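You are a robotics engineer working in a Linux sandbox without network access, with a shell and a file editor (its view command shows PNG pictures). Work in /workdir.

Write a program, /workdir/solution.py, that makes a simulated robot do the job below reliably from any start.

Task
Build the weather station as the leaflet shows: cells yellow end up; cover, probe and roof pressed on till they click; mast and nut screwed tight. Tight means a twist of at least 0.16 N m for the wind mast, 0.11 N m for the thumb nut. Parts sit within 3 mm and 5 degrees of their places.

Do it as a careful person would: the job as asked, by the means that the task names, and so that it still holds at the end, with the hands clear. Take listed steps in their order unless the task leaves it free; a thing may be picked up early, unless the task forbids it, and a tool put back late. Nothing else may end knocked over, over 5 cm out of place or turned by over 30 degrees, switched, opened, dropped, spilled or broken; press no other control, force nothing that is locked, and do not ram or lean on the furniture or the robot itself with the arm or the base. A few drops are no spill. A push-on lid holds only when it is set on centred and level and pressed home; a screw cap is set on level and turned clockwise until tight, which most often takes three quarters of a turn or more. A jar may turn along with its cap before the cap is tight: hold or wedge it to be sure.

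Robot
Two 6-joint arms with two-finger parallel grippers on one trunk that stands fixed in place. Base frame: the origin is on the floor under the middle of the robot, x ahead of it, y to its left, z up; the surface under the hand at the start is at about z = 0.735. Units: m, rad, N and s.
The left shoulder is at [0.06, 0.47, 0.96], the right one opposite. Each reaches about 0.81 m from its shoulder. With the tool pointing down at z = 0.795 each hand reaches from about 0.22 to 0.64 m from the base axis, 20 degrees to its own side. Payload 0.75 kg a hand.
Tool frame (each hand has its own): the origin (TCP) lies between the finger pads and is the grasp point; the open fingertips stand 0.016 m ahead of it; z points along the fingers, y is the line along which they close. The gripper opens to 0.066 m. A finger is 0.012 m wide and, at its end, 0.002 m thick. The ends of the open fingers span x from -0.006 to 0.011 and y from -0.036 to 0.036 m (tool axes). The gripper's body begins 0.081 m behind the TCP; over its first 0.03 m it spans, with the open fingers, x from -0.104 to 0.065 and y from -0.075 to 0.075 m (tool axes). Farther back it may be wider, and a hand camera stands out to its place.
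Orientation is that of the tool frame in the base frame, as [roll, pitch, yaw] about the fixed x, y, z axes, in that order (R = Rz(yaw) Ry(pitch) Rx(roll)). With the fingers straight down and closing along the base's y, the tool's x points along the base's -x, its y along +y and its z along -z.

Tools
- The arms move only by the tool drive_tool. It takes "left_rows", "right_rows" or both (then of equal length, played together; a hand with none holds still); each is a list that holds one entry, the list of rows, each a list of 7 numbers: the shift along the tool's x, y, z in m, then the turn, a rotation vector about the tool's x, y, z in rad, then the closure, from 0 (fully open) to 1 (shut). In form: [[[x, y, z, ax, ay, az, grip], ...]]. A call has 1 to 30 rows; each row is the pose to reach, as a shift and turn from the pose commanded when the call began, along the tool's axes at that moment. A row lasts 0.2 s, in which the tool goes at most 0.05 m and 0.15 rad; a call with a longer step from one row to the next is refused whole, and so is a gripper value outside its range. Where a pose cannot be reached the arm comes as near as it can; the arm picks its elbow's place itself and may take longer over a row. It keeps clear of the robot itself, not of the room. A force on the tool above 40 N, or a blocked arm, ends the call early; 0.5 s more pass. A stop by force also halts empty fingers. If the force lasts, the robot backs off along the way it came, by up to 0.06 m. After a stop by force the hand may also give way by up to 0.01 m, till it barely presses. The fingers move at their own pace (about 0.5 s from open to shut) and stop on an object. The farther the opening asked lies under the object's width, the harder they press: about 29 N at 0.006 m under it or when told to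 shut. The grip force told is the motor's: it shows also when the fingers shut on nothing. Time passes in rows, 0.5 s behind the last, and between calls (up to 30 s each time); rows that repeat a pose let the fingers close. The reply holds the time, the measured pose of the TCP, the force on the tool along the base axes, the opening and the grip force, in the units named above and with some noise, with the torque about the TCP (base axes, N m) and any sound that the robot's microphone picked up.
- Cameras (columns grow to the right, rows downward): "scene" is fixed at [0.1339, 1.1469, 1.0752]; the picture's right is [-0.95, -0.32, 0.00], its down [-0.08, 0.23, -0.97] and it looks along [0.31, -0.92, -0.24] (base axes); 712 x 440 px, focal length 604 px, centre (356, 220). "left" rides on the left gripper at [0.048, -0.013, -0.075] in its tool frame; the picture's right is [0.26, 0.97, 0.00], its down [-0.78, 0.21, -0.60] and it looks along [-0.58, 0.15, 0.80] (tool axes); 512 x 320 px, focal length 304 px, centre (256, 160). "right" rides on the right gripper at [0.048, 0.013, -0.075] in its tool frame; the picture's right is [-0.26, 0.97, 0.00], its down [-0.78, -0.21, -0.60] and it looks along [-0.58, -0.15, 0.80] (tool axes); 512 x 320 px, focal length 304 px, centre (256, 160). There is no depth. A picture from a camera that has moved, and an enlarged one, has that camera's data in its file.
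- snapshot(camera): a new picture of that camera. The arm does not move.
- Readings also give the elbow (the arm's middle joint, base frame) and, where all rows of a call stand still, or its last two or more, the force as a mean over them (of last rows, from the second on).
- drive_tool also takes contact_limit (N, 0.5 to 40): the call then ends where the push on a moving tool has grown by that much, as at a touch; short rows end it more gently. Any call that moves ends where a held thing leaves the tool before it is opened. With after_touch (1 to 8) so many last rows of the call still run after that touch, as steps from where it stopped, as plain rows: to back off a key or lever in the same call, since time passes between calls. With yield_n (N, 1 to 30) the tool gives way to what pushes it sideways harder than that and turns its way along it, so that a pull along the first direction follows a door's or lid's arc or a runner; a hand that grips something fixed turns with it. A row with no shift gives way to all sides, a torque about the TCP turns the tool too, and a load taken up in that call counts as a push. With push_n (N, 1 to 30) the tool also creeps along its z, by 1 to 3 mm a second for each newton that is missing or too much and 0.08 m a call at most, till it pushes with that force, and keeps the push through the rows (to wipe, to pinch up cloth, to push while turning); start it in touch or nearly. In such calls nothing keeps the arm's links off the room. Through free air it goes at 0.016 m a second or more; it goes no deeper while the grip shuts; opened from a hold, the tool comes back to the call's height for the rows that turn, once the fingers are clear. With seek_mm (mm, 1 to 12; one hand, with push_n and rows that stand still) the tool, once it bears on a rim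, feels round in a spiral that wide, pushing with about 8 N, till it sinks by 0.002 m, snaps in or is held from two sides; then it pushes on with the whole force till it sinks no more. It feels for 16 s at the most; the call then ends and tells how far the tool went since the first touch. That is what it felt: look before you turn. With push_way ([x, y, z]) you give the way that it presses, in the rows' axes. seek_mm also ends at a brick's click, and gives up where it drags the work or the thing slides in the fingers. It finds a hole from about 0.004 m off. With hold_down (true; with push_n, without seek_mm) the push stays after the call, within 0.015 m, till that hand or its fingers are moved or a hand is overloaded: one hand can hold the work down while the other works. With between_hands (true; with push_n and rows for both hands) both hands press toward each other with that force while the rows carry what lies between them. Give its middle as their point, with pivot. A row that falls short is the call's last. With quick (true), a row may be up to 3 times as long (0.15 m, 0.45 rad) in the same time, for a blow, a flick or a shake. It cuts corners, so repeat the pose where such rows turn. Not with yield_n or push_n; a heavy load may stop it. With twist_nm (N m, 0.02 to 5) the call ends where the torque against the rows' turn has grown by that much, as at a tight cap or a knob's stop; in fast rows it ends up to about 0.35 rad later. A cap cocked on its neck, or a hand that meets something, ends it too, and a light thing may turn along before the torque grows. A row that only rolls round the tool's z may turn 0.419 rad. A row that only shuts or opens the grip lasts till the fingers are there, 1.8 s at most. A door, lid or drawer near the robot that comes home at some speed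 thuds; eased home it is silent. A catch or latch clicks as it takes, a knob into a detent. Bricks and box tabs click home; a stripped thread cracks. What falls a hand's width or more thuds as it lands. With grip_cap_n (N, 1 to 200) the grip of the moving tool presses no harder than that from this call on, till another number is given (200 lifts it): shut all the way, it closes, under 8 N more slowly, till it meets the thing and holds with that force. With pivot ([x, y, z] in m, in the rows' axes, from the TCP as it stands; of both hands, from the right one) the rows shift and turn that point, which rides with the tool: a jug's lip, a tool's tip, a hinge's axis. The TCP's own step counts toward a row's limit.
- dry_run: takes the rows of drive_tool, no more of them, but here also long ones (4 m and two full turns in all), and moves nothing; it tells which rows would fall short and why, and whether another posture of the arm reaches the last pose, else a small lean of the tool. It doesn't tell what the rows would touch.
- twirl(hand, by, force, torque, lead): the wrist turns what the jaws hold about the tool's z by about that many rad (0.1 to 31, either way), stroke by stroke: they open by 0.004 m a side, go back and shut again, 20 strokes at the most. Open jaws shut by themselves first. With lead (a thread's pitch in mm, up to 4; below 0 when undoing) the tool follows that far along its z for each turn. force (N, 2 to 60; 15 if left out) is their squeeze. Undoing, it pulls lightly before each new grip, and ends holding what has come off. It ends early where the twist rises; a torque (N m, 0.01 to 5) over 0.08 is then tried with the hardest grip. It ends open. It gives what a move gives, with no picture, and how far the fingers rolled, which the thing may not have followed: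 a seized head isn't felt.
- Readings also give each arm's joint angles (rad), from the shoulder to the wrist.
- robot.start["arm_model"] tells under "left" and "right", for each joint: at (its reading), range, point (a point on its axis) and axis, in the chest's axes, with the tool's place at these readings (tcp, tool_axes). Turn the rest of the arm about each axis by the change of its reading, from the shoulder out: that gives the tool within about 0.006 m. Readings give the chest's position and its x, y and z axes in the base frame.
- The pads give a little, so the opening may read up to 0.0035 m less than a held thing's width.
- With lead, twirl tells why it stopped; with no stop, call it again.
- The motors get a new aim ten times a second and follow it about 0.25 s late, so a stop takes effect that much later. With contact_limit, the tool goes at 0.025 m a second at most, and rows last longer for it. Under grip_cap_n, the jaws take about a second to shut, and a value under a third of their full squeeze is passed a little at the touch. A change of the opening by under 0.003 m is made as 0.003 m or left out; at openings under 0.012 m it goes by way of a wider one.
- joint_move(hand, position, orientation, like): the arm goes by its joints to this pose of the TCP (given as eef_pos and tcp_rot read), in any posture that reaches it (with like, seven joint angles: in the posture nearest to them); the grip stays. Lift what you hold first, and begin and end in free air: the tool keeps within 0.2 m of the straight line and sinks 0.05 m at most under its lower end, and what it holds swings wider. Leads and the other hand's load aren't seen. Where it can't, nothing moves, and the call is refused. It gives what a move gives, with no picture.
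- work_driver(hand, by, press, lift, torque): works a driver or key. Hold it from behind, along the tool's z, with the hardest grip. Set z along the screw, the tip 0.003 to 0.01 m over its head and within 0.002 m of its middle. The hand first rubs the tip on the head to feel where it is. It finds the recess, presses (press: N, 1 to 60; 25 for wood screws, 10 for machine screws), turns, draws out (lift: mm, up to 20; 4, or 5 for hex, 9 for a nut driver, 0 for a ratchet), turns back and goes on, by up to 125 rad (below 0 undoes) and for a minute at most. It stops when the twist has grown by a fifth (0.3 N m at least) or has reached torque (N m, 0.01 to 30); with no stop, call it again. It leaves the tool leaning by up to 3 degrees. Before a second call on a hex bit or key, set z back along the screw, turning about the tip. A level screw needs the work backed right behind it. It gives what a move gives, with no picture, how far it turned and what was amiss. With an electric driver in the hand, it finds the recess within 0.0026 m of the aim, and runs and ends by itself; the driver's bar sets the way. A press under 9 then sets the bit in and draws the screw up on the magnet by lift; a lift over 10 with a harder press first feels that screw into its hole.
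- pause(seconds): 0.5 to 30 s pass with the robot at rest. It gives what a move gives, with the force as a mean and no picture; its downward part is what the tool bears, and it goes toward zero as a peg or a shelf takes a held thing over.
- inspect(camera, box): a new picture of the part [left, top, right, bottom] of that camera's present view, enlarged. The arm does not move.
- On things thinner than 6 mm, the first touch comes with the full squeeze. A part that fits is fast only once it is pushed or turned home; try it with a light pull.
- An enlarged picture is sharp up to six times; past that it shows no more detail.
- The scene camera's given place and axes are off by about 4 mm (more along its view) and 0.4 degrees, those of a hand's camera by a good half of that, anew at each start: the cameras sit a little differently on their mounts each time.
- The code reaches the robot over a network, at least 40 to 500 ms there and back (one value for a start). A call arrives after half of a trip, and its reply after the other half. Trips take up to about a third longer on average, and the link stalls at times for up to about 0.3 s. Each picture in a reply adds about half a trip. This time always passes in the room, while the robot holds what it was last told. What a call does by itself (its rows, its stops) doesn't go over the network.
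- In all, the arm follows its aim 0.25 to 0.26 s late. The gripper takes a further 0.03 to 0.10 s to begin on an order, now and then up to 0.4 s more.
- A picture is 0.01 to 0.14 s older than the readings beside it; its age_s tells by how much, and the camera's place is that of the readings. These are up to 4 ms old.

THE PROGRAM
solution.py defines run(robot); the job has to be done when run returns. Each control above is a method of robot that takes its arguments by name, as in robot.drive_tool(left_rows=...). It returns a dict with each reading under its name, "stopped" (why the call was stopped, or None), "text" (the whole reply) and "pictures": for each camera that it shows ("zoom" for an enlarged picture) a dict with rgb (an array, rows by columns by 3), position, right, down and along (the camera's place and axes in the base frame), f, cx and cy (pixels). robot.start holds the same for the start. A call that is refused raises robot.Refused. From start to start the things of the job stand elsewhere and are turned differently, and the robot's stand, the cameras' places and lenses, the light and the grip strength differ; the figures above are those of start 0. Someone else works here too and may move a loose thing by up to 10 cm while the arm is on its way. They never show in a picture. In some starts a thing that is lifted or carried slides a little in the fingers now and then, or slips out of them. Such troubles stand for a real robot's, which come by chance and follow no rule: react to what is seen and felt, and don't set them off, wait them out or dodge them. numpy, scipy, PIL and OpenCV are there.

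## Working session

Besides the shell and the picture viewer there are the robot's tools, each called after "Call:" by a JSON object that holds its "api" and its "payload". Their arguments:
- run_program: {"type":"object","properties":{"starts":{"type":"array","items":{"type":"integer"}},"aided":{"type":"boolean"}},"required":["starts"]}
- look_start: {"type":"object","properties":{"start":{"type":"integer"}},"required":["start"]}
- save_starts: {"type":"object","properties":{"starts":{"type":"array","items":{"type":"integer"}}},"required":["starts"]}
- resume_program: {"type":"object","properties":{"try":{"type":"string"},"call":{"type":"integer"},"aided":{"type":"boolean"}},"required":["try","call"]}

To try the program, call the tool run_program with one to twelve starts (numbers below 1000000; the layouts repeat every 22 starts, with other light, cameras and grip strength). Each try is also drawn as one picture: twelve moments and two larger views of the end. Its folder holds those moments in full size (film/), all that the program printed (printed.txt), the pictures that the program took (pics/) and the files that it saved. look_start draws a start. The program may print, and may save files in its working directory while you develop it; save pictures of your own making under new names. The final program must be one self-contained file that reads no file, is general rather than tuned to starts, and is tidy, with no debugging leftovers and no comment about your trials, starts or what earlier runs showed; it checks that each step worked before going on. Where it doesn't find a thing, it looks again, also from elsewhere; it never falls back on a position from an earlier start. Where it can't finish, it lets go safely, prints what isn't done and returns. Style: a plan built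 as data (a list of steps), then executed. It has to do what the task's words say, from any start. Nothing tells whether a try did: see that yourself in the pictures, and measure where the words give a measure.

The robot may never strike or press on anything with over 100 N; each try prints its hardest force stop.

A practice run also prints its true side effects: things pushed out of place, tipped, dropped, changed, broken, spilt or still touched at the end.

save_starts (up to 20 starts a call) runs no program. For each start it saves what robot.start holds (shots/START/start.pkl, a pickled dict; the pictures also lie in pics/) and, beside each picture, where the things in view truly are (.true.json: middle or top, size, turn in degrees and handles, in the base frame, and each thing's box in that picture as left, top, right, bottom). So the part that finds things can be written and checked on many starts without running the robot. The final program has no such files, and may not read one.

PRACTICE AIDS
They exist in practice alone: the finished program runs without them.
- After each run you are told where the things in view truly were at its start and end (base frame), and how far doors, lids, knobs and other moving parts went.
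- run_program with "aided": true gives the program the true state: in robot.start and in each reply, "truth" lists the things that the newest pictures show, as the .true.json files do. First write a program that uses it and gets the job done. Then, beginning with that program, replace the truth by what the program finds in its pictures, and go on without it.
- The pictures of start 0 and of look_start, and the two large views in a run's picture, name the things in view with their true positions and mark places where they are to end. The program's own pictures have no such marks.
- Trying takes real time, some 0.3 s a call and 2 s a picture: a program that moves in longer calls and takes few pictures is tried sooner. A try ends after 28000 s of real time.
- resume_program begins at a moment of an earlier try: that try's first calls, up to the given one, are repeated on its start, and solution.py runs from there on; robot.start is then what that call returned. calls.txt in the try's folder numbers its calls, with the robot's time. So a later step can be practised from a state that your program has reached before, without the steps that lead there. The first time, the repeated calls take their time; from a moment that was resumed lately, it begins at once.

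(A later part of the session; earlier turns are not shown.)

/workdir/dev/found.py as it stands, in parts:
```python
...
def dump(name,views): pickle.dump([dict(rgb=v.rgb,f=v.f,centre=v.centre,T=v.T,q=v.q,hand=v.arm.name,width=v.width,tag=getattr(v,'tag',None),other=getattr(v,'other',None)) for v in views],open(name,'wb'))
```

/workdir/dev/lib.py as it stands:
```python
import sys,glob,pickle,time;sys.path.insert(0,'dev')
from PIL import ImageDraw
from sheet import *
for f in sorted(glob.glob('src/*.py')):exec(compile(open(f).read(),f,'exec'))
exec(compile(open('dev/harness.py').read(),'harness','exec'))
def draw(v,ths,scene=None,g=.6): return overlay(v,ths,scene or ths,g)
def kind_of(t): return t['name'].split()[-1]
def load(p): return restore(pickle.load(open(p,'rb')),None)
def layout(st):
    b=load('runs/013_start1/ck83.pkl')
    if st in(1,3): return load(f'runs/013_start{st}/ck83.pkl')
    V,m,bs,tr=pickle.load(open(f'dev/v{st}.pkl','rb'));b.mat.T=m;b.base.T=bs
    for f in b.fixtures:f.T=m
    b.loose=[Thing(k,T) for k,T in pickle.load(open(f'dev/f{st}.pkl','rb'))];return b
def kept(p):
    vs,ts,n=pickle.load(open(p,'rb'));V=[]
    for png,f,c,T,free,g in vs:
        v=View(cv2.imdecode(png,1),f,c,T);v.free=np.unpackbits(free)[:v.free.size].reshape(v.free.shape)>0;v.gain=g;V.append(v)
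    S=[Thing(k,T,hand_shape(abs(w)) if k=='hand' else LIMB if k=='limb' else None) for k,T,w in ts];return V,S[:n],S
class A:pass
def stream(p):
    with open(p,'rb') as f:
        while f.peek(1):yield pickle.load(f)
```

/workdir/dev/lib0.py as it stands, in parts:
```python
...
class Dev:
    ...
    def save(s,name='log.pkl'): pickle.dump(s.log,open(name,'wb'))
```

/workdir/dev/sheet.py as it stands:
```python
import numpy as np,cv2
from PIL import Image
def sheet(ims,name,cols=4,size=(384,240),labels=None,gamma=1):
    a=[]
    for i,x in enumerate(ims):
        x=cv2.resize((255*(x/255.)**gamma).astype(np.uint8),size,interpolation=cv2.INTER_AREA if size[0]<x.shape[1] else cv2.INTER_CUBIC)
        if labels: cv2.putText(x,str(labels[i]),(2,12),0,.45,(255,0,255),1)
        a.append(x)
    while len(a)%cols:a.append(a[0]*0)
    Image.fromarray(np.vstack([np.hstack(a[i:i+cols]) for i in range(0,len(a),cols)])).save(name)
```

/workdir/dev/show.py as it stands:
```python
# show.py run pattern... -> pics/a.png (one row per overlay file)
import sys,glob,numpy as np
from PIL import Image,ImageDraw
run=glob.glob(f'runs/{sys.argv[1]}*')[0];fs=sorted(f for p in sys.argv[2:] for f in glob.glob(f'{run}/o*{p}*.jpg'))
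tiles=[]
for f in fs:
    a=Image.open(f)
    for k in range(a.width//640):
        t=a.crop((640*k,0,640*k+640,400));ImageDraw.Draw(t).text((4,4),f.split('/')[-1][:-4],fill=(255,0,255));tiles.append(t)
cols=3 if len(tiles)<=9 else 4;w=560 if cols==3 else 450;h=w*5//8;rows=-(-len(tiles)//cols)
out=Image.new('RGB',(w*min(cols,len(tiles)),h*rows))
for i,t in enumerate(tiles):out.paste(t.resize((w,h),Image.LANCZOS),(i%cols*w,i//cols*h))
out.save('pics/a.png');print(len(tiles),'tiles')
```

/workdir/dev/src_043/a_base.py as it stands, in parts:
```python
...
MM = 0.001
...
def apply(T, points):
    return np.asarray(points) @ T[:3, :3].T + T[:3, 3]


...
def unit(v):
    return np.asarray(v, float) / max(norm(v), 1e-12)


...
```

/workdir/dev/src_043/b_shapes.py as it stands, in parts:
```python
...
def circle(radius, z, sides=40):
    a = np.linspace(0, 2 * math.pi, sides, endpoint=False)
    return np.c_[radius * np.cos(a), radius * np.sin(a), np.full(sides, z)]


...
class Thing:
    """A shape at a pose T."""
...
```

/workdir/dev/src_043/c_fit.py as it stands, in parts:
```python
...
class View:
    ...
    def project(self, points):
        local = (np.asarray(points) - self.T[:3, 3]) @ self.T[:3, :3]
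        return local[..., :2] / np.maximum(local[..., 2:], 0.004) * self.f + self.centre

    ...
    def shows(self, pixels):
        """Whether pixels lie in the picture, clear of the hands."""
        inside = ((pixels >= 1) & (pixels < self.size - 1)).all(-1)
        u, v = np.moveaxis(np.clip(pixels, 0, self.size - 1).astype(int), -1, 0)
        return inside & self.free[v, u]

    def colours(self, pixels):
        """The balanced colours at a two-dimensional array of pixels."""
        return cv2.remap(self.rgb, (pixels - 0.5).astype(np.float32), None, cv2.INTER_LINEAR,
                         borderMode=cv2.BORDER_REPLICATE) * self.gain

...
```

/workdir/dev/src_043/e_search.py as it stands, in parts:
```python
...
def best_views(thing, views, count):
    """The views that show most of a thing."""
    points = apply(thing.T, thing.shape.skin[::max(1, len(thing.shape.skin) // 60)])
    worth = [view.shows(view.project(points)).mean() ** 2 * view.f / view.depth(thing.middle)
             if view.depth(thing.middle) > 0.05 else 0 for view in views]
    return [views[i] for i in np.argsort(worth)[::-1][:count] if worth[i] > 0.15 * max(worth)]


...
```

View /workdir/pics/a.png

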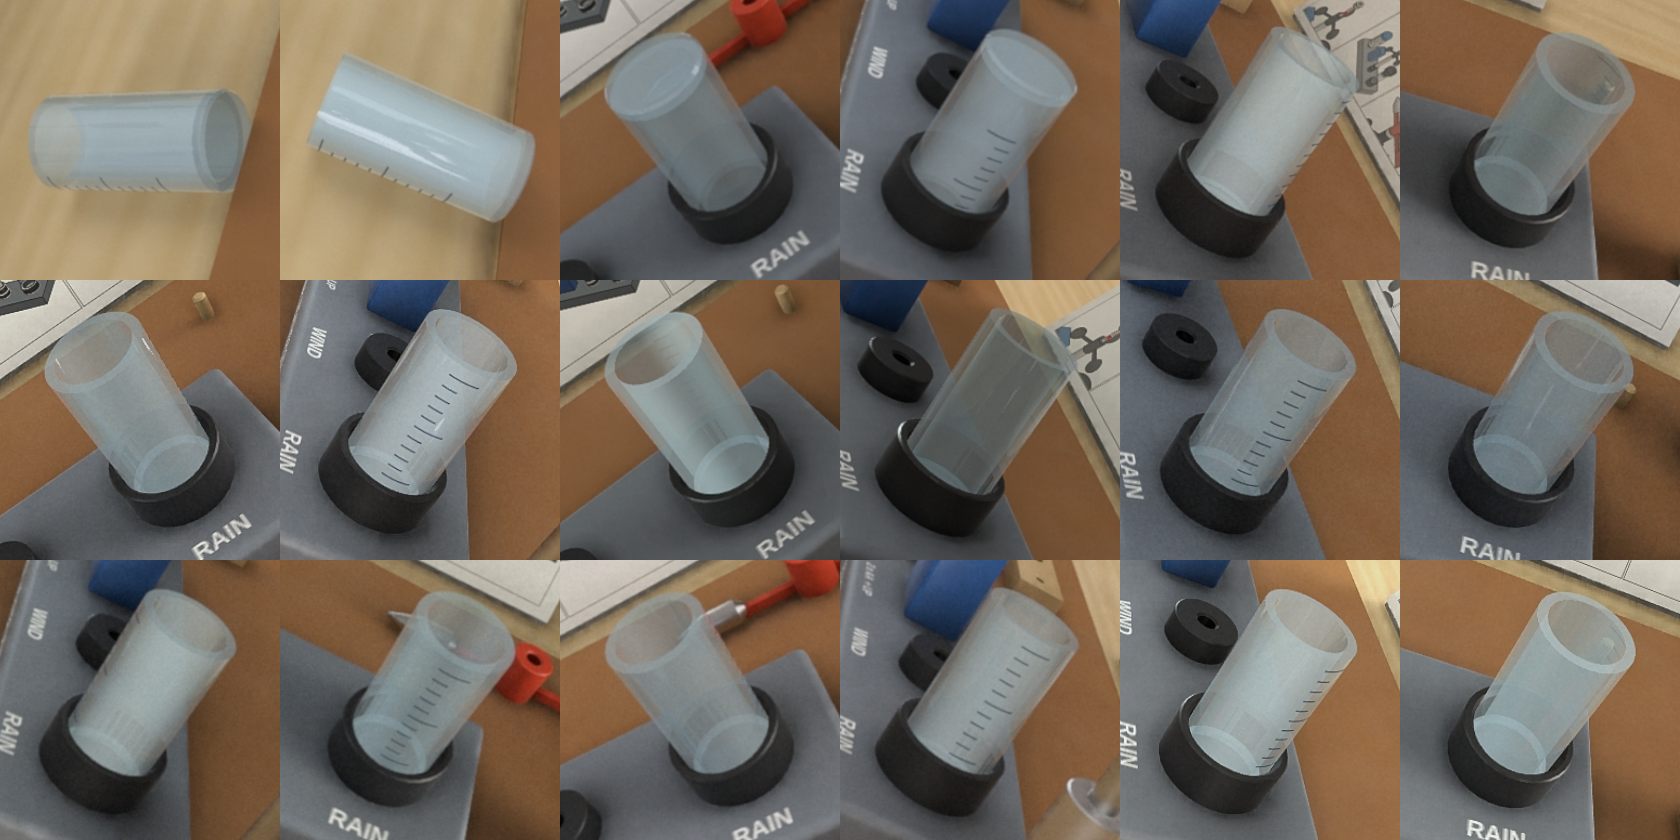

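```bash
cd /workdir && cat > dev/e20.py <<'EOF'
exec(open('dev/lib.py').read())
def ends(t,v):
    disc=np.vstack([circle(r*MM,0,12) for r in(3,6,9,11)]);out=[]
    for z in(0,.035,.07):
        P=apply(t.T,disc+[0,0,z]);px=v.project(P);f=unit(v.eye-P.mean(0))@t.T[:3,2]
        if not v.shows(px).all(): out+=[f,np.nan];continue
        r,g,b=np.log(v.colours(px[None])[0]+6).T;out+=[f,np.median(r-b)]
    return out
V,m,bs,tr=pickle.load(open('dev/v18.pkl','rb'));t=[Thing(k,T) for k,T in pickle.load(open('dev/f18.pkl','rb')) if k=='tube'][0];print(t.T[:3,2])
for v in best_views(t,V,12): print(np.array(ends(t,v)))
for f in sorted(glob.glob('runs/0[34]*/o*look_tube.pkl')):
    V,ths,S=kept(f);print(f[5:16],ths[0].T[:3,2],*[np.array(ends(ths[0],v))[[0,1,3,5]] for v in V])
print()
for f in sorted(glob.glob('runs/0[34]*/o*done_tube.pkl')):
    V,ths,S=kept(f);print(f[5:16],*[np.array(ends(ths[0],v))[[4,3,5]] for v in V])
EOF
python3 dev/e20.py
```

```text
[ 1.   -0.07 -0.  ]
[-0.25 -0.03 -0.34 -0.14 -0.41 -0.08]
[-0.25   nan -0.33 -0.16 -0.4  -0.09]
[ 0.39  0.02  0.33 -0.09  0.27  0.12]
[ 0.27 -0.01  0.21 -0.14  0.14  0.16]
[ 0.15  0.02  0.09 -0.1   0.03  0.14]
[ 0.02  0.02 -0.03 -0.14 -0.09  0.07]
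039_start22 [-0.  0.  1.] [ 0.74 -0.06 -0.06  0.07] [ 0.56 -0.05 -0.05 -0.16]
039_start23 [-0.  0.  1.] [ 0.73 -0.05 -0.05  0.09] [ 0.72 -0.05 -0.04  0.09]
039_start23 [-0.  0.  1.] [ 0.73 -0.04 -0.04  0.11] [ 0.73 -0.06 -0.06  0.08]
039_start24 [-0.  0.  1.] [ 0.73 -0.11 -0.1   0.03] [ 0.7  -0.06 -0.04 -0.05]
039_start25 [-0. -0.  1.] [ 0.74 -0.01 -0.    0.03] [ 0.73 -0.02 -0.    0.11]
039_start26 [-0.  0.  1.] [ 0.73 -0.02 -0.02  0.11] [ 0.72 -0.05 -0.07  0.06]
039_start27 [-0. -0.  1.] [ 0.74  0.   -0.    0.08] [0.73 0.01 0.02 0.1 ]
039_start28 [-0.  0.  1.] [ 0.74 -0.02 -0.02  0.09] [ 0.72 -0.05 -0.07  0.07]
039_start29 [-0. -0.  1.] [ 0.74 -0.07 -0.05  0.06] [ 0.74 -0.04 -0.02  0.11]
039_start30 [-0. -0.  1.] [ 0.73 -0.02 -0.    0.01] [ 0.7  -0.01  0.01  0.06]
039_start32 [-0.  0.  1.] [ 0.74 -0.09 -0.11 -0.11] [ 0.72 -0.09 -0.1  -0.01]
039_start33 [-0. -0.  1.] [ 0.73 -0.02 -0.01  0.05] [ 0.71 -0.01  0.01  0.13]
040_start0/ [-0.  0.  1.] [ 0.84 -0.07 -0.07  0.08] [ 0.74 -0.09 -0.08  0.05]
040_start12 [-0.01 -0.    1.  ] [ 0.73 -0.04 -0.02  0.1 ] [ 0.71 -0.06 -0.05  0.06]
040_start15 [0. 0. 1.] [ 0.73 -0.07 -0.08  0.01] [ 0.61 -0.11 -0.12 -0.03]
040_start16 [-0.  0.  1.] [ 0.74 -0.07 -0.09 -0.07] [ 0.72 -0.07 -0.09  0.  ]
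040_start2/ [0. 0. 1.] [ 0.72 -0.06 -0.05  0.06] [ 0.7  -0.05 -0.02  0.03]
043_start48 [-0. -0.  1.] [ 0.74  0.01 -0.01  0.06] [0.84 0.05 0.08 0.2 ]
043_start48 [-0. -0.  1.] [ 0.73  0.01 -0.02  0.05] [0.72 0.02 0.04 0.19]
043_start48 [-0.  0.  1.] [ 0.73  0.   -0.01  0.06] [0.71 0.02 0.04 0.19]
043_start49 [-0.  0.  1.] [ 0.73 -0.07 -0.09  0.04] [ 0.73 -0.03 -0.03  0.06]
043_start52 [-0.  0.  1.] [ 0.74 -0.04 -0.03  0.09] [ 0.84 -0.07 -0.07  0.01]
043_start53 [-0. -0.  1.] [ 0.73 -0.05 -0.05  0.02] [ 0.72 -0.06 -0.06  0.08]
043_start57 [-0.  0.  1.] [ 0.73 -0.03 -0.04  0.03] [ 0.7  -0.08 -0.06  0.03]
043_start58 [-0. -0.  1.] [ 0.84 -0.04 -0.05  0.03] [ 0.72 -0.03 -0.04  0.08]
043_start59 [-0. -0.  1.] [ 0.73 -0.04 -0.05  0.04] [ 0.72 -0.03 -0.02  0.14]
043_start60 [-0.  0.  1.] [ 0.74 -0.09 -0.09  0.03] [ 0.73 -0.07 -0.06  0.07]
043_start61 [-0.   -0.01  1.  ] [ 0.73 -0.04 -0.06 -0.  ] [ 0.75 -0.04 -0.06 -0.  ]
043_start62 [ 1.   -0.07  0.  ] [ 0.61  0.01 -0.12 -0.06] [ 0.04  0.05 -0.13 -0.04]
043_start63 [-0. -0.  1.] [ 0.73 -0.02 -0.05  0.01] [ 0.74 -0.02 -0.05  0.02]

039_start22 [ 0.56 -0.07  0.06] [ 0.29 -0.1   0.04]
039_start23 [ 0.58 -0.08  0.07] [ 0.3  -0.09  0.03]
039_start24 [ 0.44 -0.07  0.12] [ 0.57 -0.11  0.04]
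039_start25 [ 0.58 -0.08  0.07] [ 0.44 -0.05  0.04]
039_start26 [ 0.44 -0.09  0.12] [ 0.58 -0.1   0.07]
039_start27 [ 0.43 -0.03  0.07] [ 0.43 -0.11  0.04]
039_start28 [ 0.57 -0.06 -0.04] [ 0.57 -0.08  0.07]
039_start29 [ 0.45 -0.12  0.05] [ 0.59 -0.15  0.06]
039_start30 [ 0.43 -0.05  0.  ] [ 0.58 -0.05  0.14]
039_start32 [ 0.43 -0.08  0.04] [ 0.56 -0.09  0.03]
039_start33 [ 0.42 -0.04 -0.03] [ 0.58 -0.05 -0.01]
040_start0/ [ 0.58 -0.1   0.07] [ 0.42 -0.12  0.04]
040_start12 [ 0.57 -0.09  0.07] [ 0.44 -0.09  0.04]
040_start15 [ 0.43 -0.11 -0.02] [ 0.43 -0.12 -0.08]
040_start16 [ 0.28 -0.01  0.09] [ 0.44 -0.09  0.06]
040_start2/ [ 0.59 -0.09  0.1 ] [ 0.44 -0.1  -0.02]
043_start48 [ 0.29 -0.04  0.03] [ 0.59 -0.06  0.14]
043_start49 [ 0.58 -0.08  0.07] [ 0.43 -0.08  0.02]
043_start52 [ 0.58 -0.09  0.06] [0.3  0.01 0.16]
043_start53 [ 0.43 -0.12  0.06] [ 0.59 -0.12  0.06]
043_start57 [ 0.42 -0.07  0.01] [ 0.58 -0.1   0.04]
043_start58 [ 0.57 -0.06  0.09] [ 0.3  -0.08  0.05]
043_start59 [ 0.44 -0.08  0.05] [ 0.58 -0.1   0.05]
043_start60 [ 0.44 -0.06  0.05] [ 0.42 -0.08  0.06]
043_start61 [ 0.29 -0.08 -0.01] [ 0.56 -0.1   0.09]
043_start62 [ 0.58 -0.09 -0.11] [ 0.43 -0.11 -0.11]
043_start63 [ 0.29 -0.06 -0.02] [ 0.58 -0.07  0.19]
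```

```bash
cd /workdir && cat > dev/e20.py <<'EOF'
exec(open('dev/lib.py').read())
def warm(t,v,P):
    px=v.project(apply(t.T,P));r,g,b=np.log(v.colours(px[None])[0]+6).T;return np.median(r-b)
def cue(t,v,z):
    disc=np.vstack([circle(r*MM,z,12) for r in(3,6,9,11)])
    return np.array([unit(v.eye-apply(t.T,[0,0,z]))@t.T[:3,2],warm(t,v,disc)-warm(t,v,circle(15*MM,z,60)),warm(t,v,disc)-warm(t,v,disc*[1,1,0]+[0,0,.035]),warm(t,v,disc)-warm(t,v,disc*[1,1,0.3]+[0,0,.035*.7])])
for f in sorted(glob.glob('runs/043*62/o*look_tube.pkl'))+sorted(glob.glob('runs/043*62/o*pre_tube.pkl')):
    V,ths,S=kept(f);print(f[5:16],*[cue(ths[0],v,z) for v in V for z in(0,.07)])
for f in sorted(glob.glob('runs/0[34]*/o*done_tube.pkl')):
    V,ths,S=kept(f);print(f[5:16],*[cue(ths[0],v,.07) for v in V])
print()
for f in sorted(glob.glob('runs/043*62/o*hover_funnel.pkl'))[::4]:
    V,ths,S=kept(f);print(f[5:16],*[cue(ths[1],v,.07) for v in V[:2]])
EOF
python3 dev/e20.py
```

```text
043_start62 [ 0.61 -0.02  0.13  0.13] [ 0.48 -0.12  0.06  0.06] [ 0.04 -0.13  0.18  0.18] [-0.28 -0.06  0.09  0.08]
043_start62 [ 0.32 -0.    0.01  0.01] [-0.17 -0.08  0.13  0.13]
039_start22 [0.56 0.02 0.14 0.13] [0.29 0.09 0.14 0.12]
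039_start23 [0.58 0.09 0.15 0.14] [ 0.3  -0.    0.11  0.11]
039_start24 [0.44 0.1  0.2  0.17] [0.57 0.07 0.15 0.13]
039_start25 [0.58 0.05 0.15 0.13] [0.44 0.05 0.09 0.09]
039_start26 [0.44 0.11 0.21 0.2 ] [0.58 0.06 0.16 0.14]
039_start27 [0.43 0.09 0.1  0.1 ] [ 0.43 -0.04  0.14  0.13]
039_start28 [0.57 0.05 0.02 0.03] [0.57 0.08 0.15 0.13]
039_start29 [0.45 0.06 0.17 0.17] [0.59 0.1  0.21 0.18]
039_start30 [0.43 0.04 0.05 0.04] [0.58 0.12 0.19 0.15]
039_start32 [0.43 0.08 0.12 0.12] [0.56 0.08 0.12 0.11]
039_start33 [ 0.42  0.03  0.   -0.01] [0.58 0.07 0.04 0.05]
040_start0/ [0.58 0.08 0.17 0.15] [0.42 0.05 0.15 0.15]
040_start12 [0.57 0.1  0.16 0.14] [0.44 0.1  0.14 0.13]
040_start15 [0.43 0.07 0.08 0.08] [0.43 0.02 0.03 0.03]
040_start16 [0.28 0.06 0.1  0.08] [0.44 0.06 0.15 0.15]
040_start2/ [0.59 0.1  0.19 0.16] [0.44 0.06 0.09 0.09]
043_start48 [0.29 0.04 0.06 0.05] [0.59 0.08 0.2  0.18]
043_start49 [0.58 0.1  0.15 0.14] [0.43 0.07 0.09 0.1 ]
043_start52 [0.58 0.11 0.15 0.13] [0.3  0.15 0.15 0.13]
043_start53 [0.43 0.05 0.18 0.14] [0.59 0.08 0.18 0.15]
043_start57 [0.42 0.06 0.08 0.08] [0.58 0.05 0.14 0.13]
043_start58 [0.57 0.06 0.15 0.13] [0.3  0.   0.13 0.11]
043_start59 [0.44 0.04 0.14 0.13] [0.58 0.06 0.15 0.13]
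043_start60 [0.44 0.09 0.11 0.1 ] [0.42 0.06 0.14 0.13]
043_start61 [ 0.29 -0.02  0.07  0.06] [0.56 0.09 0.19 0.16]
043_start62 [ 0.58 -0.   -0.02 -0.05] [ 0.43 -0.01  0.    0.01]
043_start63 [ 0.29 -0.04  0.05  0.05] [0.58 0.15 0.26 0.21]

043_start62 [ 0.42 -0.03  0.02  0.01] [ 0.56 -0.02 -0.02 -0.03]
043_start62 [ 0.28 -0.04  0.02  0.01] [ 0.54 -0.01 -0.03 -0.02]
043_start62 [ 0.55 -0.01  0.06  0.04] [ 0.28 -0.03  0.02  0.  ]
043_start62 [ 0.28 -0.    0.05  0.03] [ 0.4  -0.04  0.01 -0.03]
043_start62 [ 0.41 -0.02  0.06  0.06] [ 0.4  -0.06  0.01 -0.04]
043_start62 [ 0.41 -0.02  0.03  0.02] [ 0.42 -0.05 -0.   -0.01]
043_start62 [ 0.26 -0.06  0.12  0.11] [ 0.55 -0.02 -0.04 -0.04]
043_start62 [ 0.42 -0.06  0.04  0.03] [ 0.54 -0.02 -0.03 -0.04]
043_start62 [ 0.55 -0.02  0.05  0.03] [ 0.56 -0.01 -0.02 -0.03]
```

```bash
cd /workdir && awk '/step 2 /,/step 3 /' runs/043_start61/log.txt | grep -vE "swoop|trials|  low" | cut -c1-175 | head -64; python3 dev/show.py 043_start61 $(ls runs/043_start61 | grep -E "(hover|blocked)_cover.jpg" | head -6 | sed 's/^o//;s/.jpg//')
```

```text
#### step 2 cover
examine cover (0.9085365853658537, 149) 0.73 [ 1.1  1.2 -0.1]mm [-0.2 -0.6 -0. ]deg [445.4 237.1 759.7] 89.95
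openness 0.08
hold left 73.00 Style(tilt=1.2740903539558606, roll=0, span=46.6, low=35.5, azimuth=90, along=None, endwise=False) 0.16 direct
pre (1.0, 52) 0.98 [-0.9 -0.6  0.6]mm [0. 0. 0.]deg
shut 45.60 46.60 [ 0.4 -0.3  0. ]mm [-0.2 -0.2  0.1]deg
  track 0.75 (0.7281553398058253, 150) base [-3.3 -0.6  0. ]mm [ 0.  -0.   0.1]deg slips [1.1 1. ] [0.3 0.7] [0. 0.]
measure (0.7901234567901234, 128) 0.72 (0.7427184466019418, 153) in hand [ 0.5 -0.7 -2.5]mm [-3.4  0.5 -0.7]deg open -0.12
aligned True [ 0.6 -0.3 52. ]
lowered False False [ 0.6  0.6 50.3]
  track 0.77 (0.7528089887640449, 134) base [-0.7  0.4 -0. ]mm [ 0.  -0.   0.3]deg slips [0.3 1.4] [-0.9  0.4] [0. 0.]
measure (0.7658227848101266, 121) 0.66 (0.7471910112359551, 133) in hand [-0.4  0.6 -0.1]mm [3.1 0.1 1.6]deg open None
aligned True [-0.3  0.4 52.1]
lowered False False [ 0.3  2.  50.5]
  track 0.73 (0.7213114754098361, 132) base [-0.8  0.1 -0. ]mm [ 0.  -0.   0.1]deg slips [-0.5  1.7] [-2.3  0.3] [0. 0.]
measure (0.7727272727272727, 119) 0.69 (0.7065217391304348, 130) in hand [ 1.   0.9 -1.6]mm [-2.4  0.3 -1. ]deg open None
aligned True [-0.2 -0.7 52. ]
lowered False False [-0.1  1.6 49.9]
  track 0.76 (0.72, 144) base [ 1.4 -1.2 -0. ]mm [ 0.   0.  -0.2]deg slips [0.  0.9] [0.8 0.6] [0. 0.]
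measure (0.6790123456790124, 110) 0.59 (0.7424242424242424, 147) in hand [-1.4 -1.5  2.8]mm [ 4.3 -0.   1.7]deg open -0.38
aligned True [ 0.1  0.  51.8]
lowered False False [ 0.1  0.7 49.5]
TROUBLE cover the cover does not go in
down [-0.4 -0.9 -3.2]mm [ 0.1 -0.4  0.1]deg
base [0.27, 0.68]
stock 14 {} [('mast', 0.44)]
== checkpoint 377 stock real=1181 cpu=68 sim=790
examine cover (0.8554216867469879, 142) 0.80 [ 0.2 -0.7  2. ]mm [0.2 0.3 0.4]deg [390.1 542.3 749.9] 89.98
openness -0.74
hold left -7.00 Style(tilt=-0.12217304763960307, roll=0, span=46.6, low=0, azimuth=90, along=27, endwise=False) 0.14 [ 0.32 -0.    0.75]
pre (0.875, 63) 0.85 [-0.2 -0.5  0.1]mm [ 0.  -0.1 -0.2]deg
shut 45.60 46.60 [-0.5  0.2  0. ]mm [-0.   0.  -0.1]deg
down [-0.4 -0.6  0.1]mm [-0.1  0.  -0.4]deg
examine cover (0.845679012345679, 137) 0.54 [ 0.6 -1.1  0.1]mm [-0.1 -0.   0.2]deg [330.8  19.6 749.8] 89.97
openness -0.14
hold left 21.00 Style(tilt=0.3665191429188092, roll=3.141592653589793, span=46.6, low=0, azimuth=90, along=27, endwise=False) 1.37 direct
pre (0.9846153846153847, 64) 0.96 [-1.1  0.3 -0.6]mm [ 0. -0.  0.]deg
shut 45.60 46.60 [-1.6  1.  -0.7]mm [ 0.4  0.1 -0.1]deg
  track 0.75 (0.7415730337078652, 132) base [-1.6  1.1  0. ]mm [ 0.  -0.   0.2]deg slips [1.  1.6] [-0.9  1.4] [0. 0.]
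measure (0.6580310880829016, 127) 0.58 (0.770949720670391, 138) in hand [ 1.7  0.9 -2.1]mm [1.9 0.2 1.6]deg open None
aligned True [ 0.2 -0.2 53. ]
lowered False False [ 0.4  1.2 49.9]
  track 0.75 (0.7443181818181818, 131) base [-0.9  0.2  0. ]mm [ 0.  -0.   0.2]deg slips [0.3 1.9] [-1.4  0.3] [0. 0.]
measure (0.772972972972973, 143) 0.70 (0.7556818181818182, 133) in hand [ 0.3 -0.6 -1.8]mm [-2.5 -0.1 -1.1]deg open None
aligned True [ 0.1 -0.1 52.2]
lowered False False [-0.1  1.9 50.7]
  track 0.74 (0.7, 140) base [ 1.2 -0.6 -0. ]mm [ 0.   0.  -0.2]deg slips [0.  1.6] [1.8 0.6] [0. 0.]
measure (0.640625, 123) 0.55 (0.6984924623115578, 139) in hand [-0.7 -0.7  1.6]mm [1.6 0.1 0.1]deg open -0.09
aligned True [-0.4 -0.2 51.6]
lowered False False [ 0.   1.  50.2]
  track 0.77 (0.7670454545454546, 135) base [-1.1  0.2  0. ]mm [ 0.  -0.   0.1]deg slips [0.3 1.8] [-1.5  0.5] [0. 0.]
measure (0.7058823529411765, 132) 0.63 (0.768361581920904, 136) in hand [ 0.7  0.9 -2. ]mm [-3.5 -0.8 -0.5]deg open None
aligned True [ 0.3  0.1 50.9]
lowered False False [ 0.5  0.7 49.6]
TROUBLE cover the cover does not go in
down [-1.2  0.4 -4.6]mm [-0.4 -0.1 -0.5]deg
base [0.26, 0.64]
stock 14 {} [('mast', 0.46)]
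== checkpoint 595 stock real=1670 cpu=95 sim=1213
examine cover (0.9281437125748503, 155) 0.82 [1.3 0.6 0.5]mm [-0.3 -0.1  0.2]deg [392.8 540.9 750.2] 89.97
openness 0.00
hold left 57.00 Style(tilt=0.9948376736367679, roll=0, span=46.6, low=35.5, azimuth=90, along=None, endwise=False) 0.37 direct
pre (1.0, 49) 0.96 [-0.6 -0.6  0.6]mm [ 0. -0. -0.]deg
shut 45.60 46.60 [-1.8  0.3  0.9]mm [ 0.1 -0.   0.3]deg
12 tiles
```

View /workdir/pics/a.png

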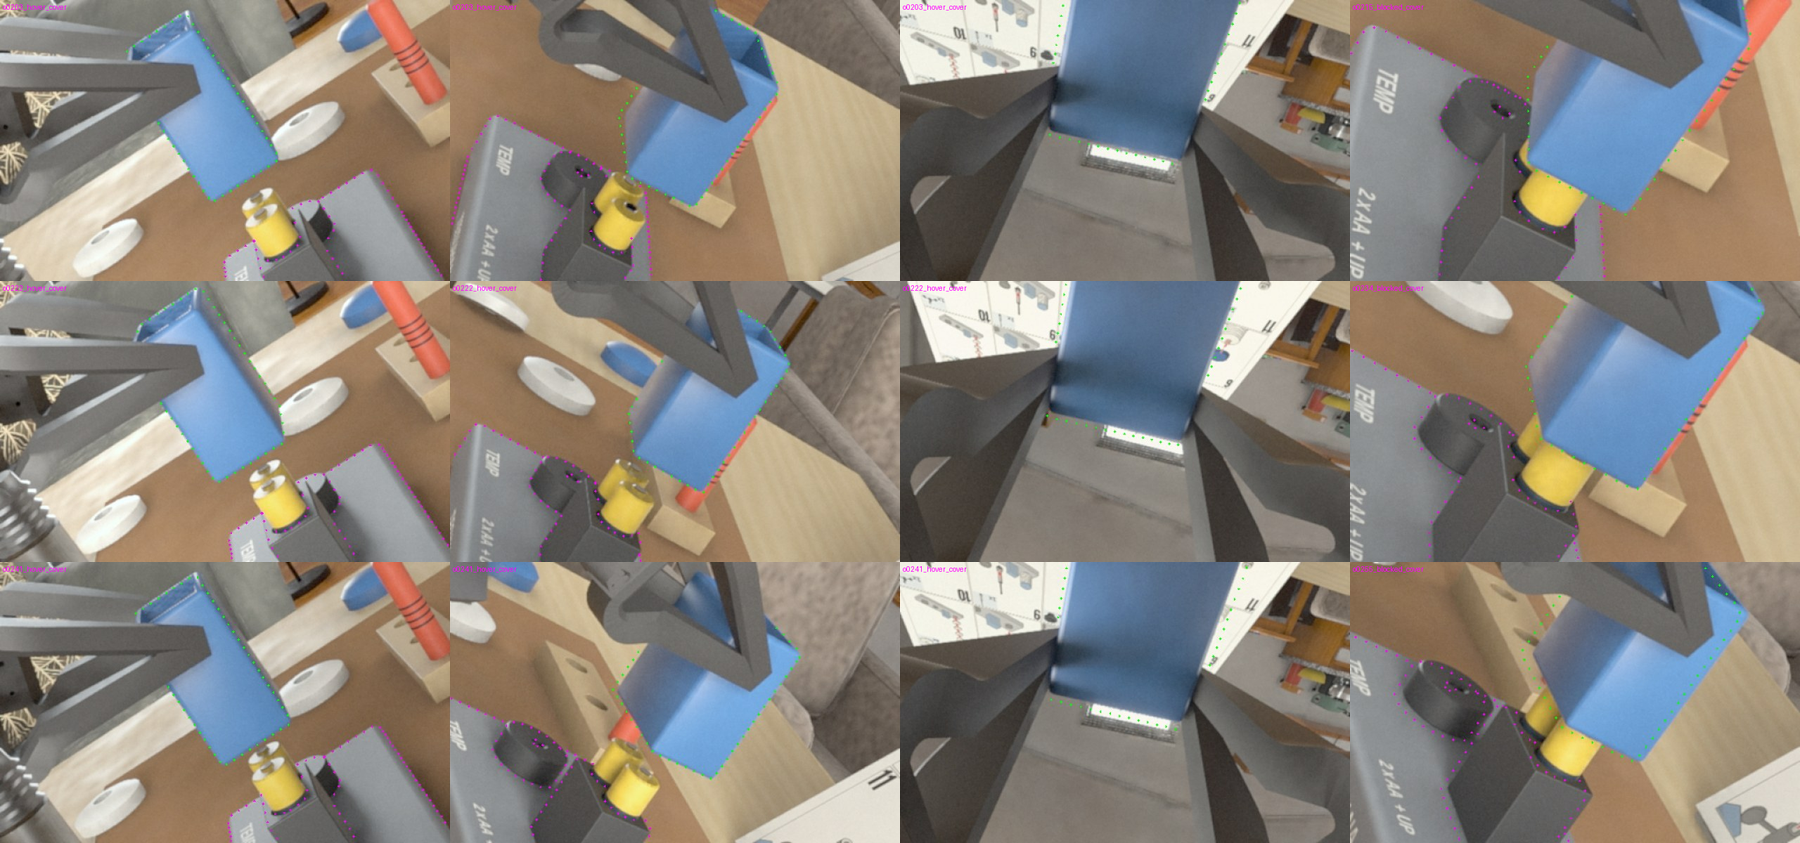

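```bash
cd /workdir && cat > dev/e21.py <<'EOF'
exec(open('dev/lib.py').read())
X,Y=np.meshgrid(np.arange(-25,25.1,.5),np.arange(-16,16.1,.5));R=[]
for f in sorted(glob.glob('runs/0[34]*/o*look_cover.pkl'))+sorted(glob.glob('runs/043*/o*hover_cover.pkl')):
    V,ths,S=kept(f);t=ths[0]
    for v in V:
        for sign,z in((1,0.),(-1,t.shape.height)):
            P=apply(t.T,np.dstack([X*MM,Y*MM,X*0+z]));fa=-sign*unit(v.eye-P.mean((0,1)))@t.T[:3,2];px=v.project(P)
            if fa>.25 and v.shows(px[4:-4,4:-4]).all(): R.append((f,fa,v.colours(px)))
pickle.dump(R,open('/tmp/ends.pkl','wb'));print(len(R))
EOF
python3 dev/e21.py; cat > /tmp/v.py <<'EOF'
import pickle,numpy as np,cv2
from PIL import Image,ImageDraw
R=pickle.load(open('/tmp/ends.pkl','rb'));T=[]
for f,fa,im in R:
    L=np.log(im[...,2]+6);L=cv2.GaussianBlur(L,(0,0),1)[8:-8,8:-8]
    c=np.percentile(L,95)-np.percentile(L,5)
    a=Image.fromarray((255*(np.clip(im,0,255)/255)**.6).astype(np.uint8));ImageDraw.Draw(a).text((2,2),f'{c:.2f} {fa:.1f}'+('h' if 'hover' in f else ''),fill=(255,255,0));T.append((c,np.array(a)))
T.sort(key=lambda t:t[0]);ims=[t[1] for t in T]
while len(ims)%16: ims.append(ims[0]*0)
Image.fromarray(np.vstack([np.hstack(ims[i:i+16]) for i in range(0,len(ims),16)])).save('pics/a.png')
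EOF
python3 /tmp/v.py
```

```text
71
```

View /workdir/pics/a.png

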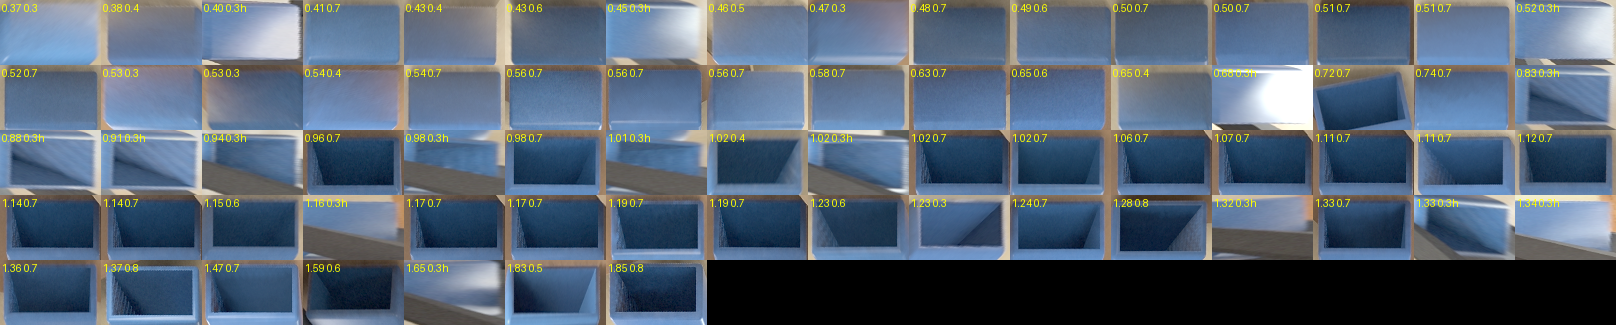

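```bash
cd /workdir && cat > dev/e21.py <<'EOF'
exec(open('dev/lib.py').read())
def cue(t,v,z):
    pts=t.shape.points;foot=pts[pts[:,2]<1e-4];foot=foot[np.argsort(np.arctan2(foot[:,1],foot[:,0]))]
    half=pts[:,:2].max(0);u=circle(1,0,48)[:,:2]
    if t.kind=='cover': u=u/np.abs(u).max(1,keepdims=True)
    P=np.array([np.c_[u*(half-i*MM),np.full(len(u),z)] for i in(1.8,5.5)]);px=v.project(apply(t.T,P))
    if not v.shows(px).all(): return None
    rim,inner=np.log(v.colours(px)+6);d=rim-inner
    return np.array([np.median(d[:,2]),np.mean(d[:,2]),np.median(d[:,2]-d[:,0])])
for kind,fs in(('cover',sorted(glob.glob('runs/0[34]*/o*look_cover.pkl'))),('tube',sorted(glob.glob('runs/0[34]*/o*done_tube.pkl'))+sorted(glob.glob('runs/043*62/o*look_tube.pkl'))+sorted(glob.glob('runs/043*62/o*hover_funnel.pkl'))[::2])):
  R=[]
  for f in fs:
    V,ths,S=kept(f);t=[x for x in ths if x.kind==kind][0]
    for v in V[:2]:
        for sign,z in((1,0.),(-1,t.shape.height)):
            fa=-sign*unit(v.eye-apply(t.T,[0,0,z]))@t.T[:3,2];c=cue(t,v,z)
            if fa>.35 and c is not None: R.append((c,fa,f))
  for k in range(3): print(kind,k,' '.join(f"{c[k]:.2f}{'*'*('start62' in f)}" for c,fa,f in sorted(R,key=lambda r:r[0][k])))
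EOF
python3 dev/e21.py
```

```text
cover 0 -0.14 -0.11 -0.06 -0.06 -0.05 -0.05 -0.05* -0.04 -0.03 -0.03 -0.02 -0.01 -0.00 0.00 0.00 0.00 0.01 0.01 0.01 0.01 0.02 0.07 0.08 0.09 0.15 0.18 0.20 0.22 0.24 0.27 0.28 0.30 0.35 0.41 0.45 0.48 0.54 0.54 0.55 0.57 0.64 0.67 0.68 0.70 0.78 0.83 0.85 0.93 0.96 1.02
cover 1 -0.08 -0.05 -0.04 -0.04 -0.03 -0.03 -0.03 -0.03 -0.02 -0.02 -0.02* -0.02 -0.01 -0.01 -0.00 0.00 0.00 0.00 0.01 0.02 0.02 0.03 0.09 0.37 0.38 0.39 0.44 0.46 0.46 0.48 0.49 0.50 0.52 0.53 0.53 0.54 0.55 0.56 0.62 0.68 0.68 0.69 0.71 0.74 0.78 0.82 0.82 0.83 0.99 1.06
cover 2 -0.70 -0.64 -0.63 -0.60 -0.58 -0.56 -0.52 -0.51 -0.49 -0.49 -0.48 -0.48 -0.47 -0.47 -0.46 -0.46 -0.44 -0.44 -0.42 -0.42 -0.39 -0.36 -0.34 -0.31 -0.31 -0.30 -0.23 -0.17 -0.16 -0.16 -0.15 -0.14 -0.11 -0.09 -0.07* -0.07 -0.07 -0.05 -0.04 -0.04 -0.04 -0.04 -0.03 -0.03 -0.03 -0.02 -0.02 -0.01 -0.00 0.00
tube 0 -0.22 -0.10* -0.09* -0.08* -0.06* -0.05 -0.05 -0.04* -0.03* -0.03 -0.02* -0.02* -0.02* -0.02* -0.02* -0.01* -0.01* -0.01* -0.01* -0.01* -0.01* -0.00* -0.00* -0.00* 0.00 0.00* 0.00* 0.00* 0.00* 0.00* 0.01* 0.01 0.01* 0.01 0.01* 0.01* 0.02 0.04 0.04 0.05 0.07 0.07 0.07 0.09 0.09 0.09 0.09 0.10 0.10 0.10 0.10 0.11 0.11 0.11 0.12 0.12 0.13 0.14 0.14 0.14 0.14 0.14 0.16 0.16 0.18 0.18 0.19 0.19 0.21 0.21 0.22 0.22 0.26
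tube 1 -0.24* -0.21* -0.21* -0.20 -0.19* -0.19* -0.17* -0.17* -0.16* -0.15* -0.13* -0.09 -0.08* -0.07* -0.07* -0.05* -0.05* -0.05* -0.05* -0.04* -0.03 -0.03* -0.03 -0.03* -0.03* -0.02* -0.02* -0.01* -0.01 -0.01* -0.01* -0.00* -0.00* 0.00 0.01 0.02 0.02 0.04 0.04 0.05 0.05 0.06 0.08* 0.09 0.09 0.10 0.10 0.10 0.11 0.11 0.12 0.12 0.12 0.13 0.13 0.13 0.13 0.14 0.14 0.15 0.15 0.15 0.16 0.18 0.18 0.19 0.19 0.19 0.19 0.19 0.21 0.21 0.22
tube 2 -0.10* -0.05* -0.04* -0.04* -0.03* -0.03* -0.02* -0.02* -0.02* -0.02* -0.02* -0.02* -0.02* -0.02* -0.01* -0.01* -0.01* -0.01* -0.01* -0.01* -0.01* -0.00* -0.00* 0.00* 0.00* 0.00* 0.00* 0.00* 0.01* 0.02 0.02 0.03 0.03 0.03 0.03 0.03 0.04 0.04 0.04 0.04 0.04 0.04 0.05 0.05 0.05 0.05 0.05 0.05 0.06 0.06 0.06 0.06 0.06 0.06 0.07 0.07 0.07 0.07 0.07 0.07 0.08 0.08 0.08 0.08 0.09 0.09 0.09 0.09 0.10 0.10 0.10 0.11 0.14
```

```bash
cd /workdir && awk '/step 15 /,0' runs/043_start59/log.txt | grep -vE "trials" | cut -c1-175 | head -50;  ls runs/043_start59 | grep nut.jpg
```

```text
#### step 15 nut
examine nut (1.0, 174) 0.85 [ 0.4  0.5 -0.2]mm [-1.4 -0.3  3.2]deg [ 599.  -421.6  743.4] 0.03
hold right 51.00 Style(tilt=0.8901179185171081, roll=0, span=26, low=2.5, azimuth=None, along=None, endwise=False) 0.98 direct
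pre (0.9885057471264368, 86) 0.84 [-0.4 -0.2 -0.1]mm [ 0. -0.  0.]deg
    swoop [ 0.1  0.  -1.2] [-0.1 -2.2  2.   1.7 -0.4  0.7]
    swoop [-0.5 -0.2 -0.7] [ 0.2 -3.3  3.5  4.7 -1.4 -0.4]
shut 24.60 26 [-0.5  0.5  0.6]mm [ 0.1 -0.1 -0.2]deg
  track 0.80 (0.8170731707317073, 134) base [-2.1  0.5  0. ]mm [-0.   0.   0.1]deg slips [1.3 0.7] [-0.2  1.5] [1.3 0.5]
measure (0.9398907103825137, 172) 0.82 (0.8303030303030303, 137) in hand [-0.3  1.4 -0.7]mm [ 0.4 -0.   0.2]deg open False
    swoop [-1.3 -0.5  1.3] [ 0.   0.5  1.1  3.3  0.1 -1.4]
    swoop [-0.8 -0.4 -2.1] [ 0.1  3.1 -6.4  0.8  3.3  1.6]
    swoop [-0.3 -0.1 -1.3] [-0.6  1.9 -5.2  3.5  2.1  0.9]
aligned True [ 0.1 -0.3 13.7]
    low [-0.8 -0.8] 10.10 f 0.00 F [-12.6    1.22   1.  ]
    low [-0.3 -0.1] 9.50 f 0.00 F [ 2.66 -0.12  4.4 ]
    low [0.3 0.8] 8.10 f 0.00 F [14.92 -0.96  8.7 ]
    low [0.5 0.8] 8.20 f 0.00 F [16.86 -0.54  8.3 ]
    low [0.4 0.8] 8.10 f 1.20 F [15.62 -0.36  9.  ]
lowered True False [-0.7  0.1  8.1]
  track 0.70 (0.6711409395973155, 100) base [-0.7  3.6 -0. ]mm [ 0.  -0.   0.4]deg slips [-3.4 -0.3] [-0.6  3.6]
check nut 0.81 [-0.1 -0.   7.3] 1.34
wind nut left 51.00 36.00 -36.00 [ 0.  -0.   7.3]
pre (0.7674418604651163, 66) 0.70 [ 0.2 -2.5  1.2]mm [ 0.1  0.1 -0. ]deg
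    swoop [-0.3  0.1  1.4] [ 0.6  1.5 -0.1 -1.9 -0.7  1.5]
    swoop [0.5 0.2 0.5] [-0.4  0.1  3.9  1.1 -4.4 -1.6]
  sight (0.7951807228915663, 66) 0.56 [ 0.7 -1.1 -0.4]
  idle [-2.5 -1.2 -1.2] 0.18 [ 1.9  2.7 -2.9]
  sight (0.8674698795180723, 72) 0.61 [ 0.3 -0.1 -0.1]
  idle [-1.3 -1.8 -1.5] 0.16 [ 1.2  0.4 -1.5]
  sight (0.8674698795180723, 72) 0.62 [ 0.2 -0.1 -0.1]
  idle [-0.4  0.9 -0.6] 0.15 [ 0.5  0.1 -0.3]
  sight (0.9156626506024096, 76) 0.64 [-0.4  0.2 -0. ]
  STROKE 1  a=-72 0.03 miss [-0.5 -1.  -0.6] end [0.1 0.5 0.2] 24.80 at [3.7 0.9 7.9]
  sight (0.8690476190476191, 73) 0.63 [ 0.  -0.3 -0.1]
  STROKE 2  a=-72 0.06 miss [ 0.5 -0.3 -0.1] end [-0.1  0.4 -0.3] 24.80 at [4.  0.9 7.8]
  sight (0.9404761904761905, 79) 0.68 [-0.1  0.2 -0.1]
  STROKE 3  a=-72 0.07 miss [ 0.  -0.2  0.3] end [-0.1  0.1 -0. ] 24.80 at [3.7 0.8 7.7]
  sight (0.9047619047619048, 76) 0.64 [-0.1  0.1 -0.5]
  STROKE 4  a=-72 0.05 miss [-0.1 -0.6  0.9] end [0.4 0.2 0.1] 24.70 at [3.7 0.8 7.2]
  sight (0.9523809523809523, 80) 0.70 [ 0.1 -0.4 -0.2]
  STROKE 5  a=-72 0.03 miss [-0.5  0.6 -0. ] end [ 0.2  0.  -0.4] 24.70 at [4.1 0.9 6.9]
  sight (0.9166666666666666, 77) 0.67 [ 0.3  0.2 -0.3]
  STROKE 6  a=-72 0.02 miss [-0.1 -0.1 -0.4] end [-0.1 -0.1 -0.1] 24.70 at [3.9 1.2 6.7]
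  sight (0.9166666666666666, 77) 0.67 [-0.2  0.1 -0.1]
  STROKE 7  a=-72 0.00 miss [ 0.3  0.  -0. ] end [-0.1  0.6  0.2] 24.70 at [3.8 1.  6.6]
  sight (0.9166666666666666, 77) 0.66 [-0.2 -0.1 -0.3]
  STROKE 8  a=-72 0.03 miss [ 0.8 -0.4  0.2] end [ 0.4  0.2 -0. ] 24.70 at [3.9 0.8 6.3]
  sight (0.9285714285714286, 78) 0.67 [ 0.1  0.3 -0.3]
  STROKE 9  a=-72 0.01 miss [-0.1 -0.8  0.6] end [ 0.4  0.7 -0.1] 24.70 at [3.7 0.9 6. ]
  sight (0.9404761904761905, 79) 0.68 [ 0.2 -0.4 -0.3]
o1092_look_nut.jpg
o1096_pre_nut.jpg
o1108_hover_nut.jpg
o1128_done_nut.jpg
o1132_pre_nut.jpg
o1310_done_nut.jpg
o1314_pre_nut.jpg
o1326_hover_nut.jpg
```

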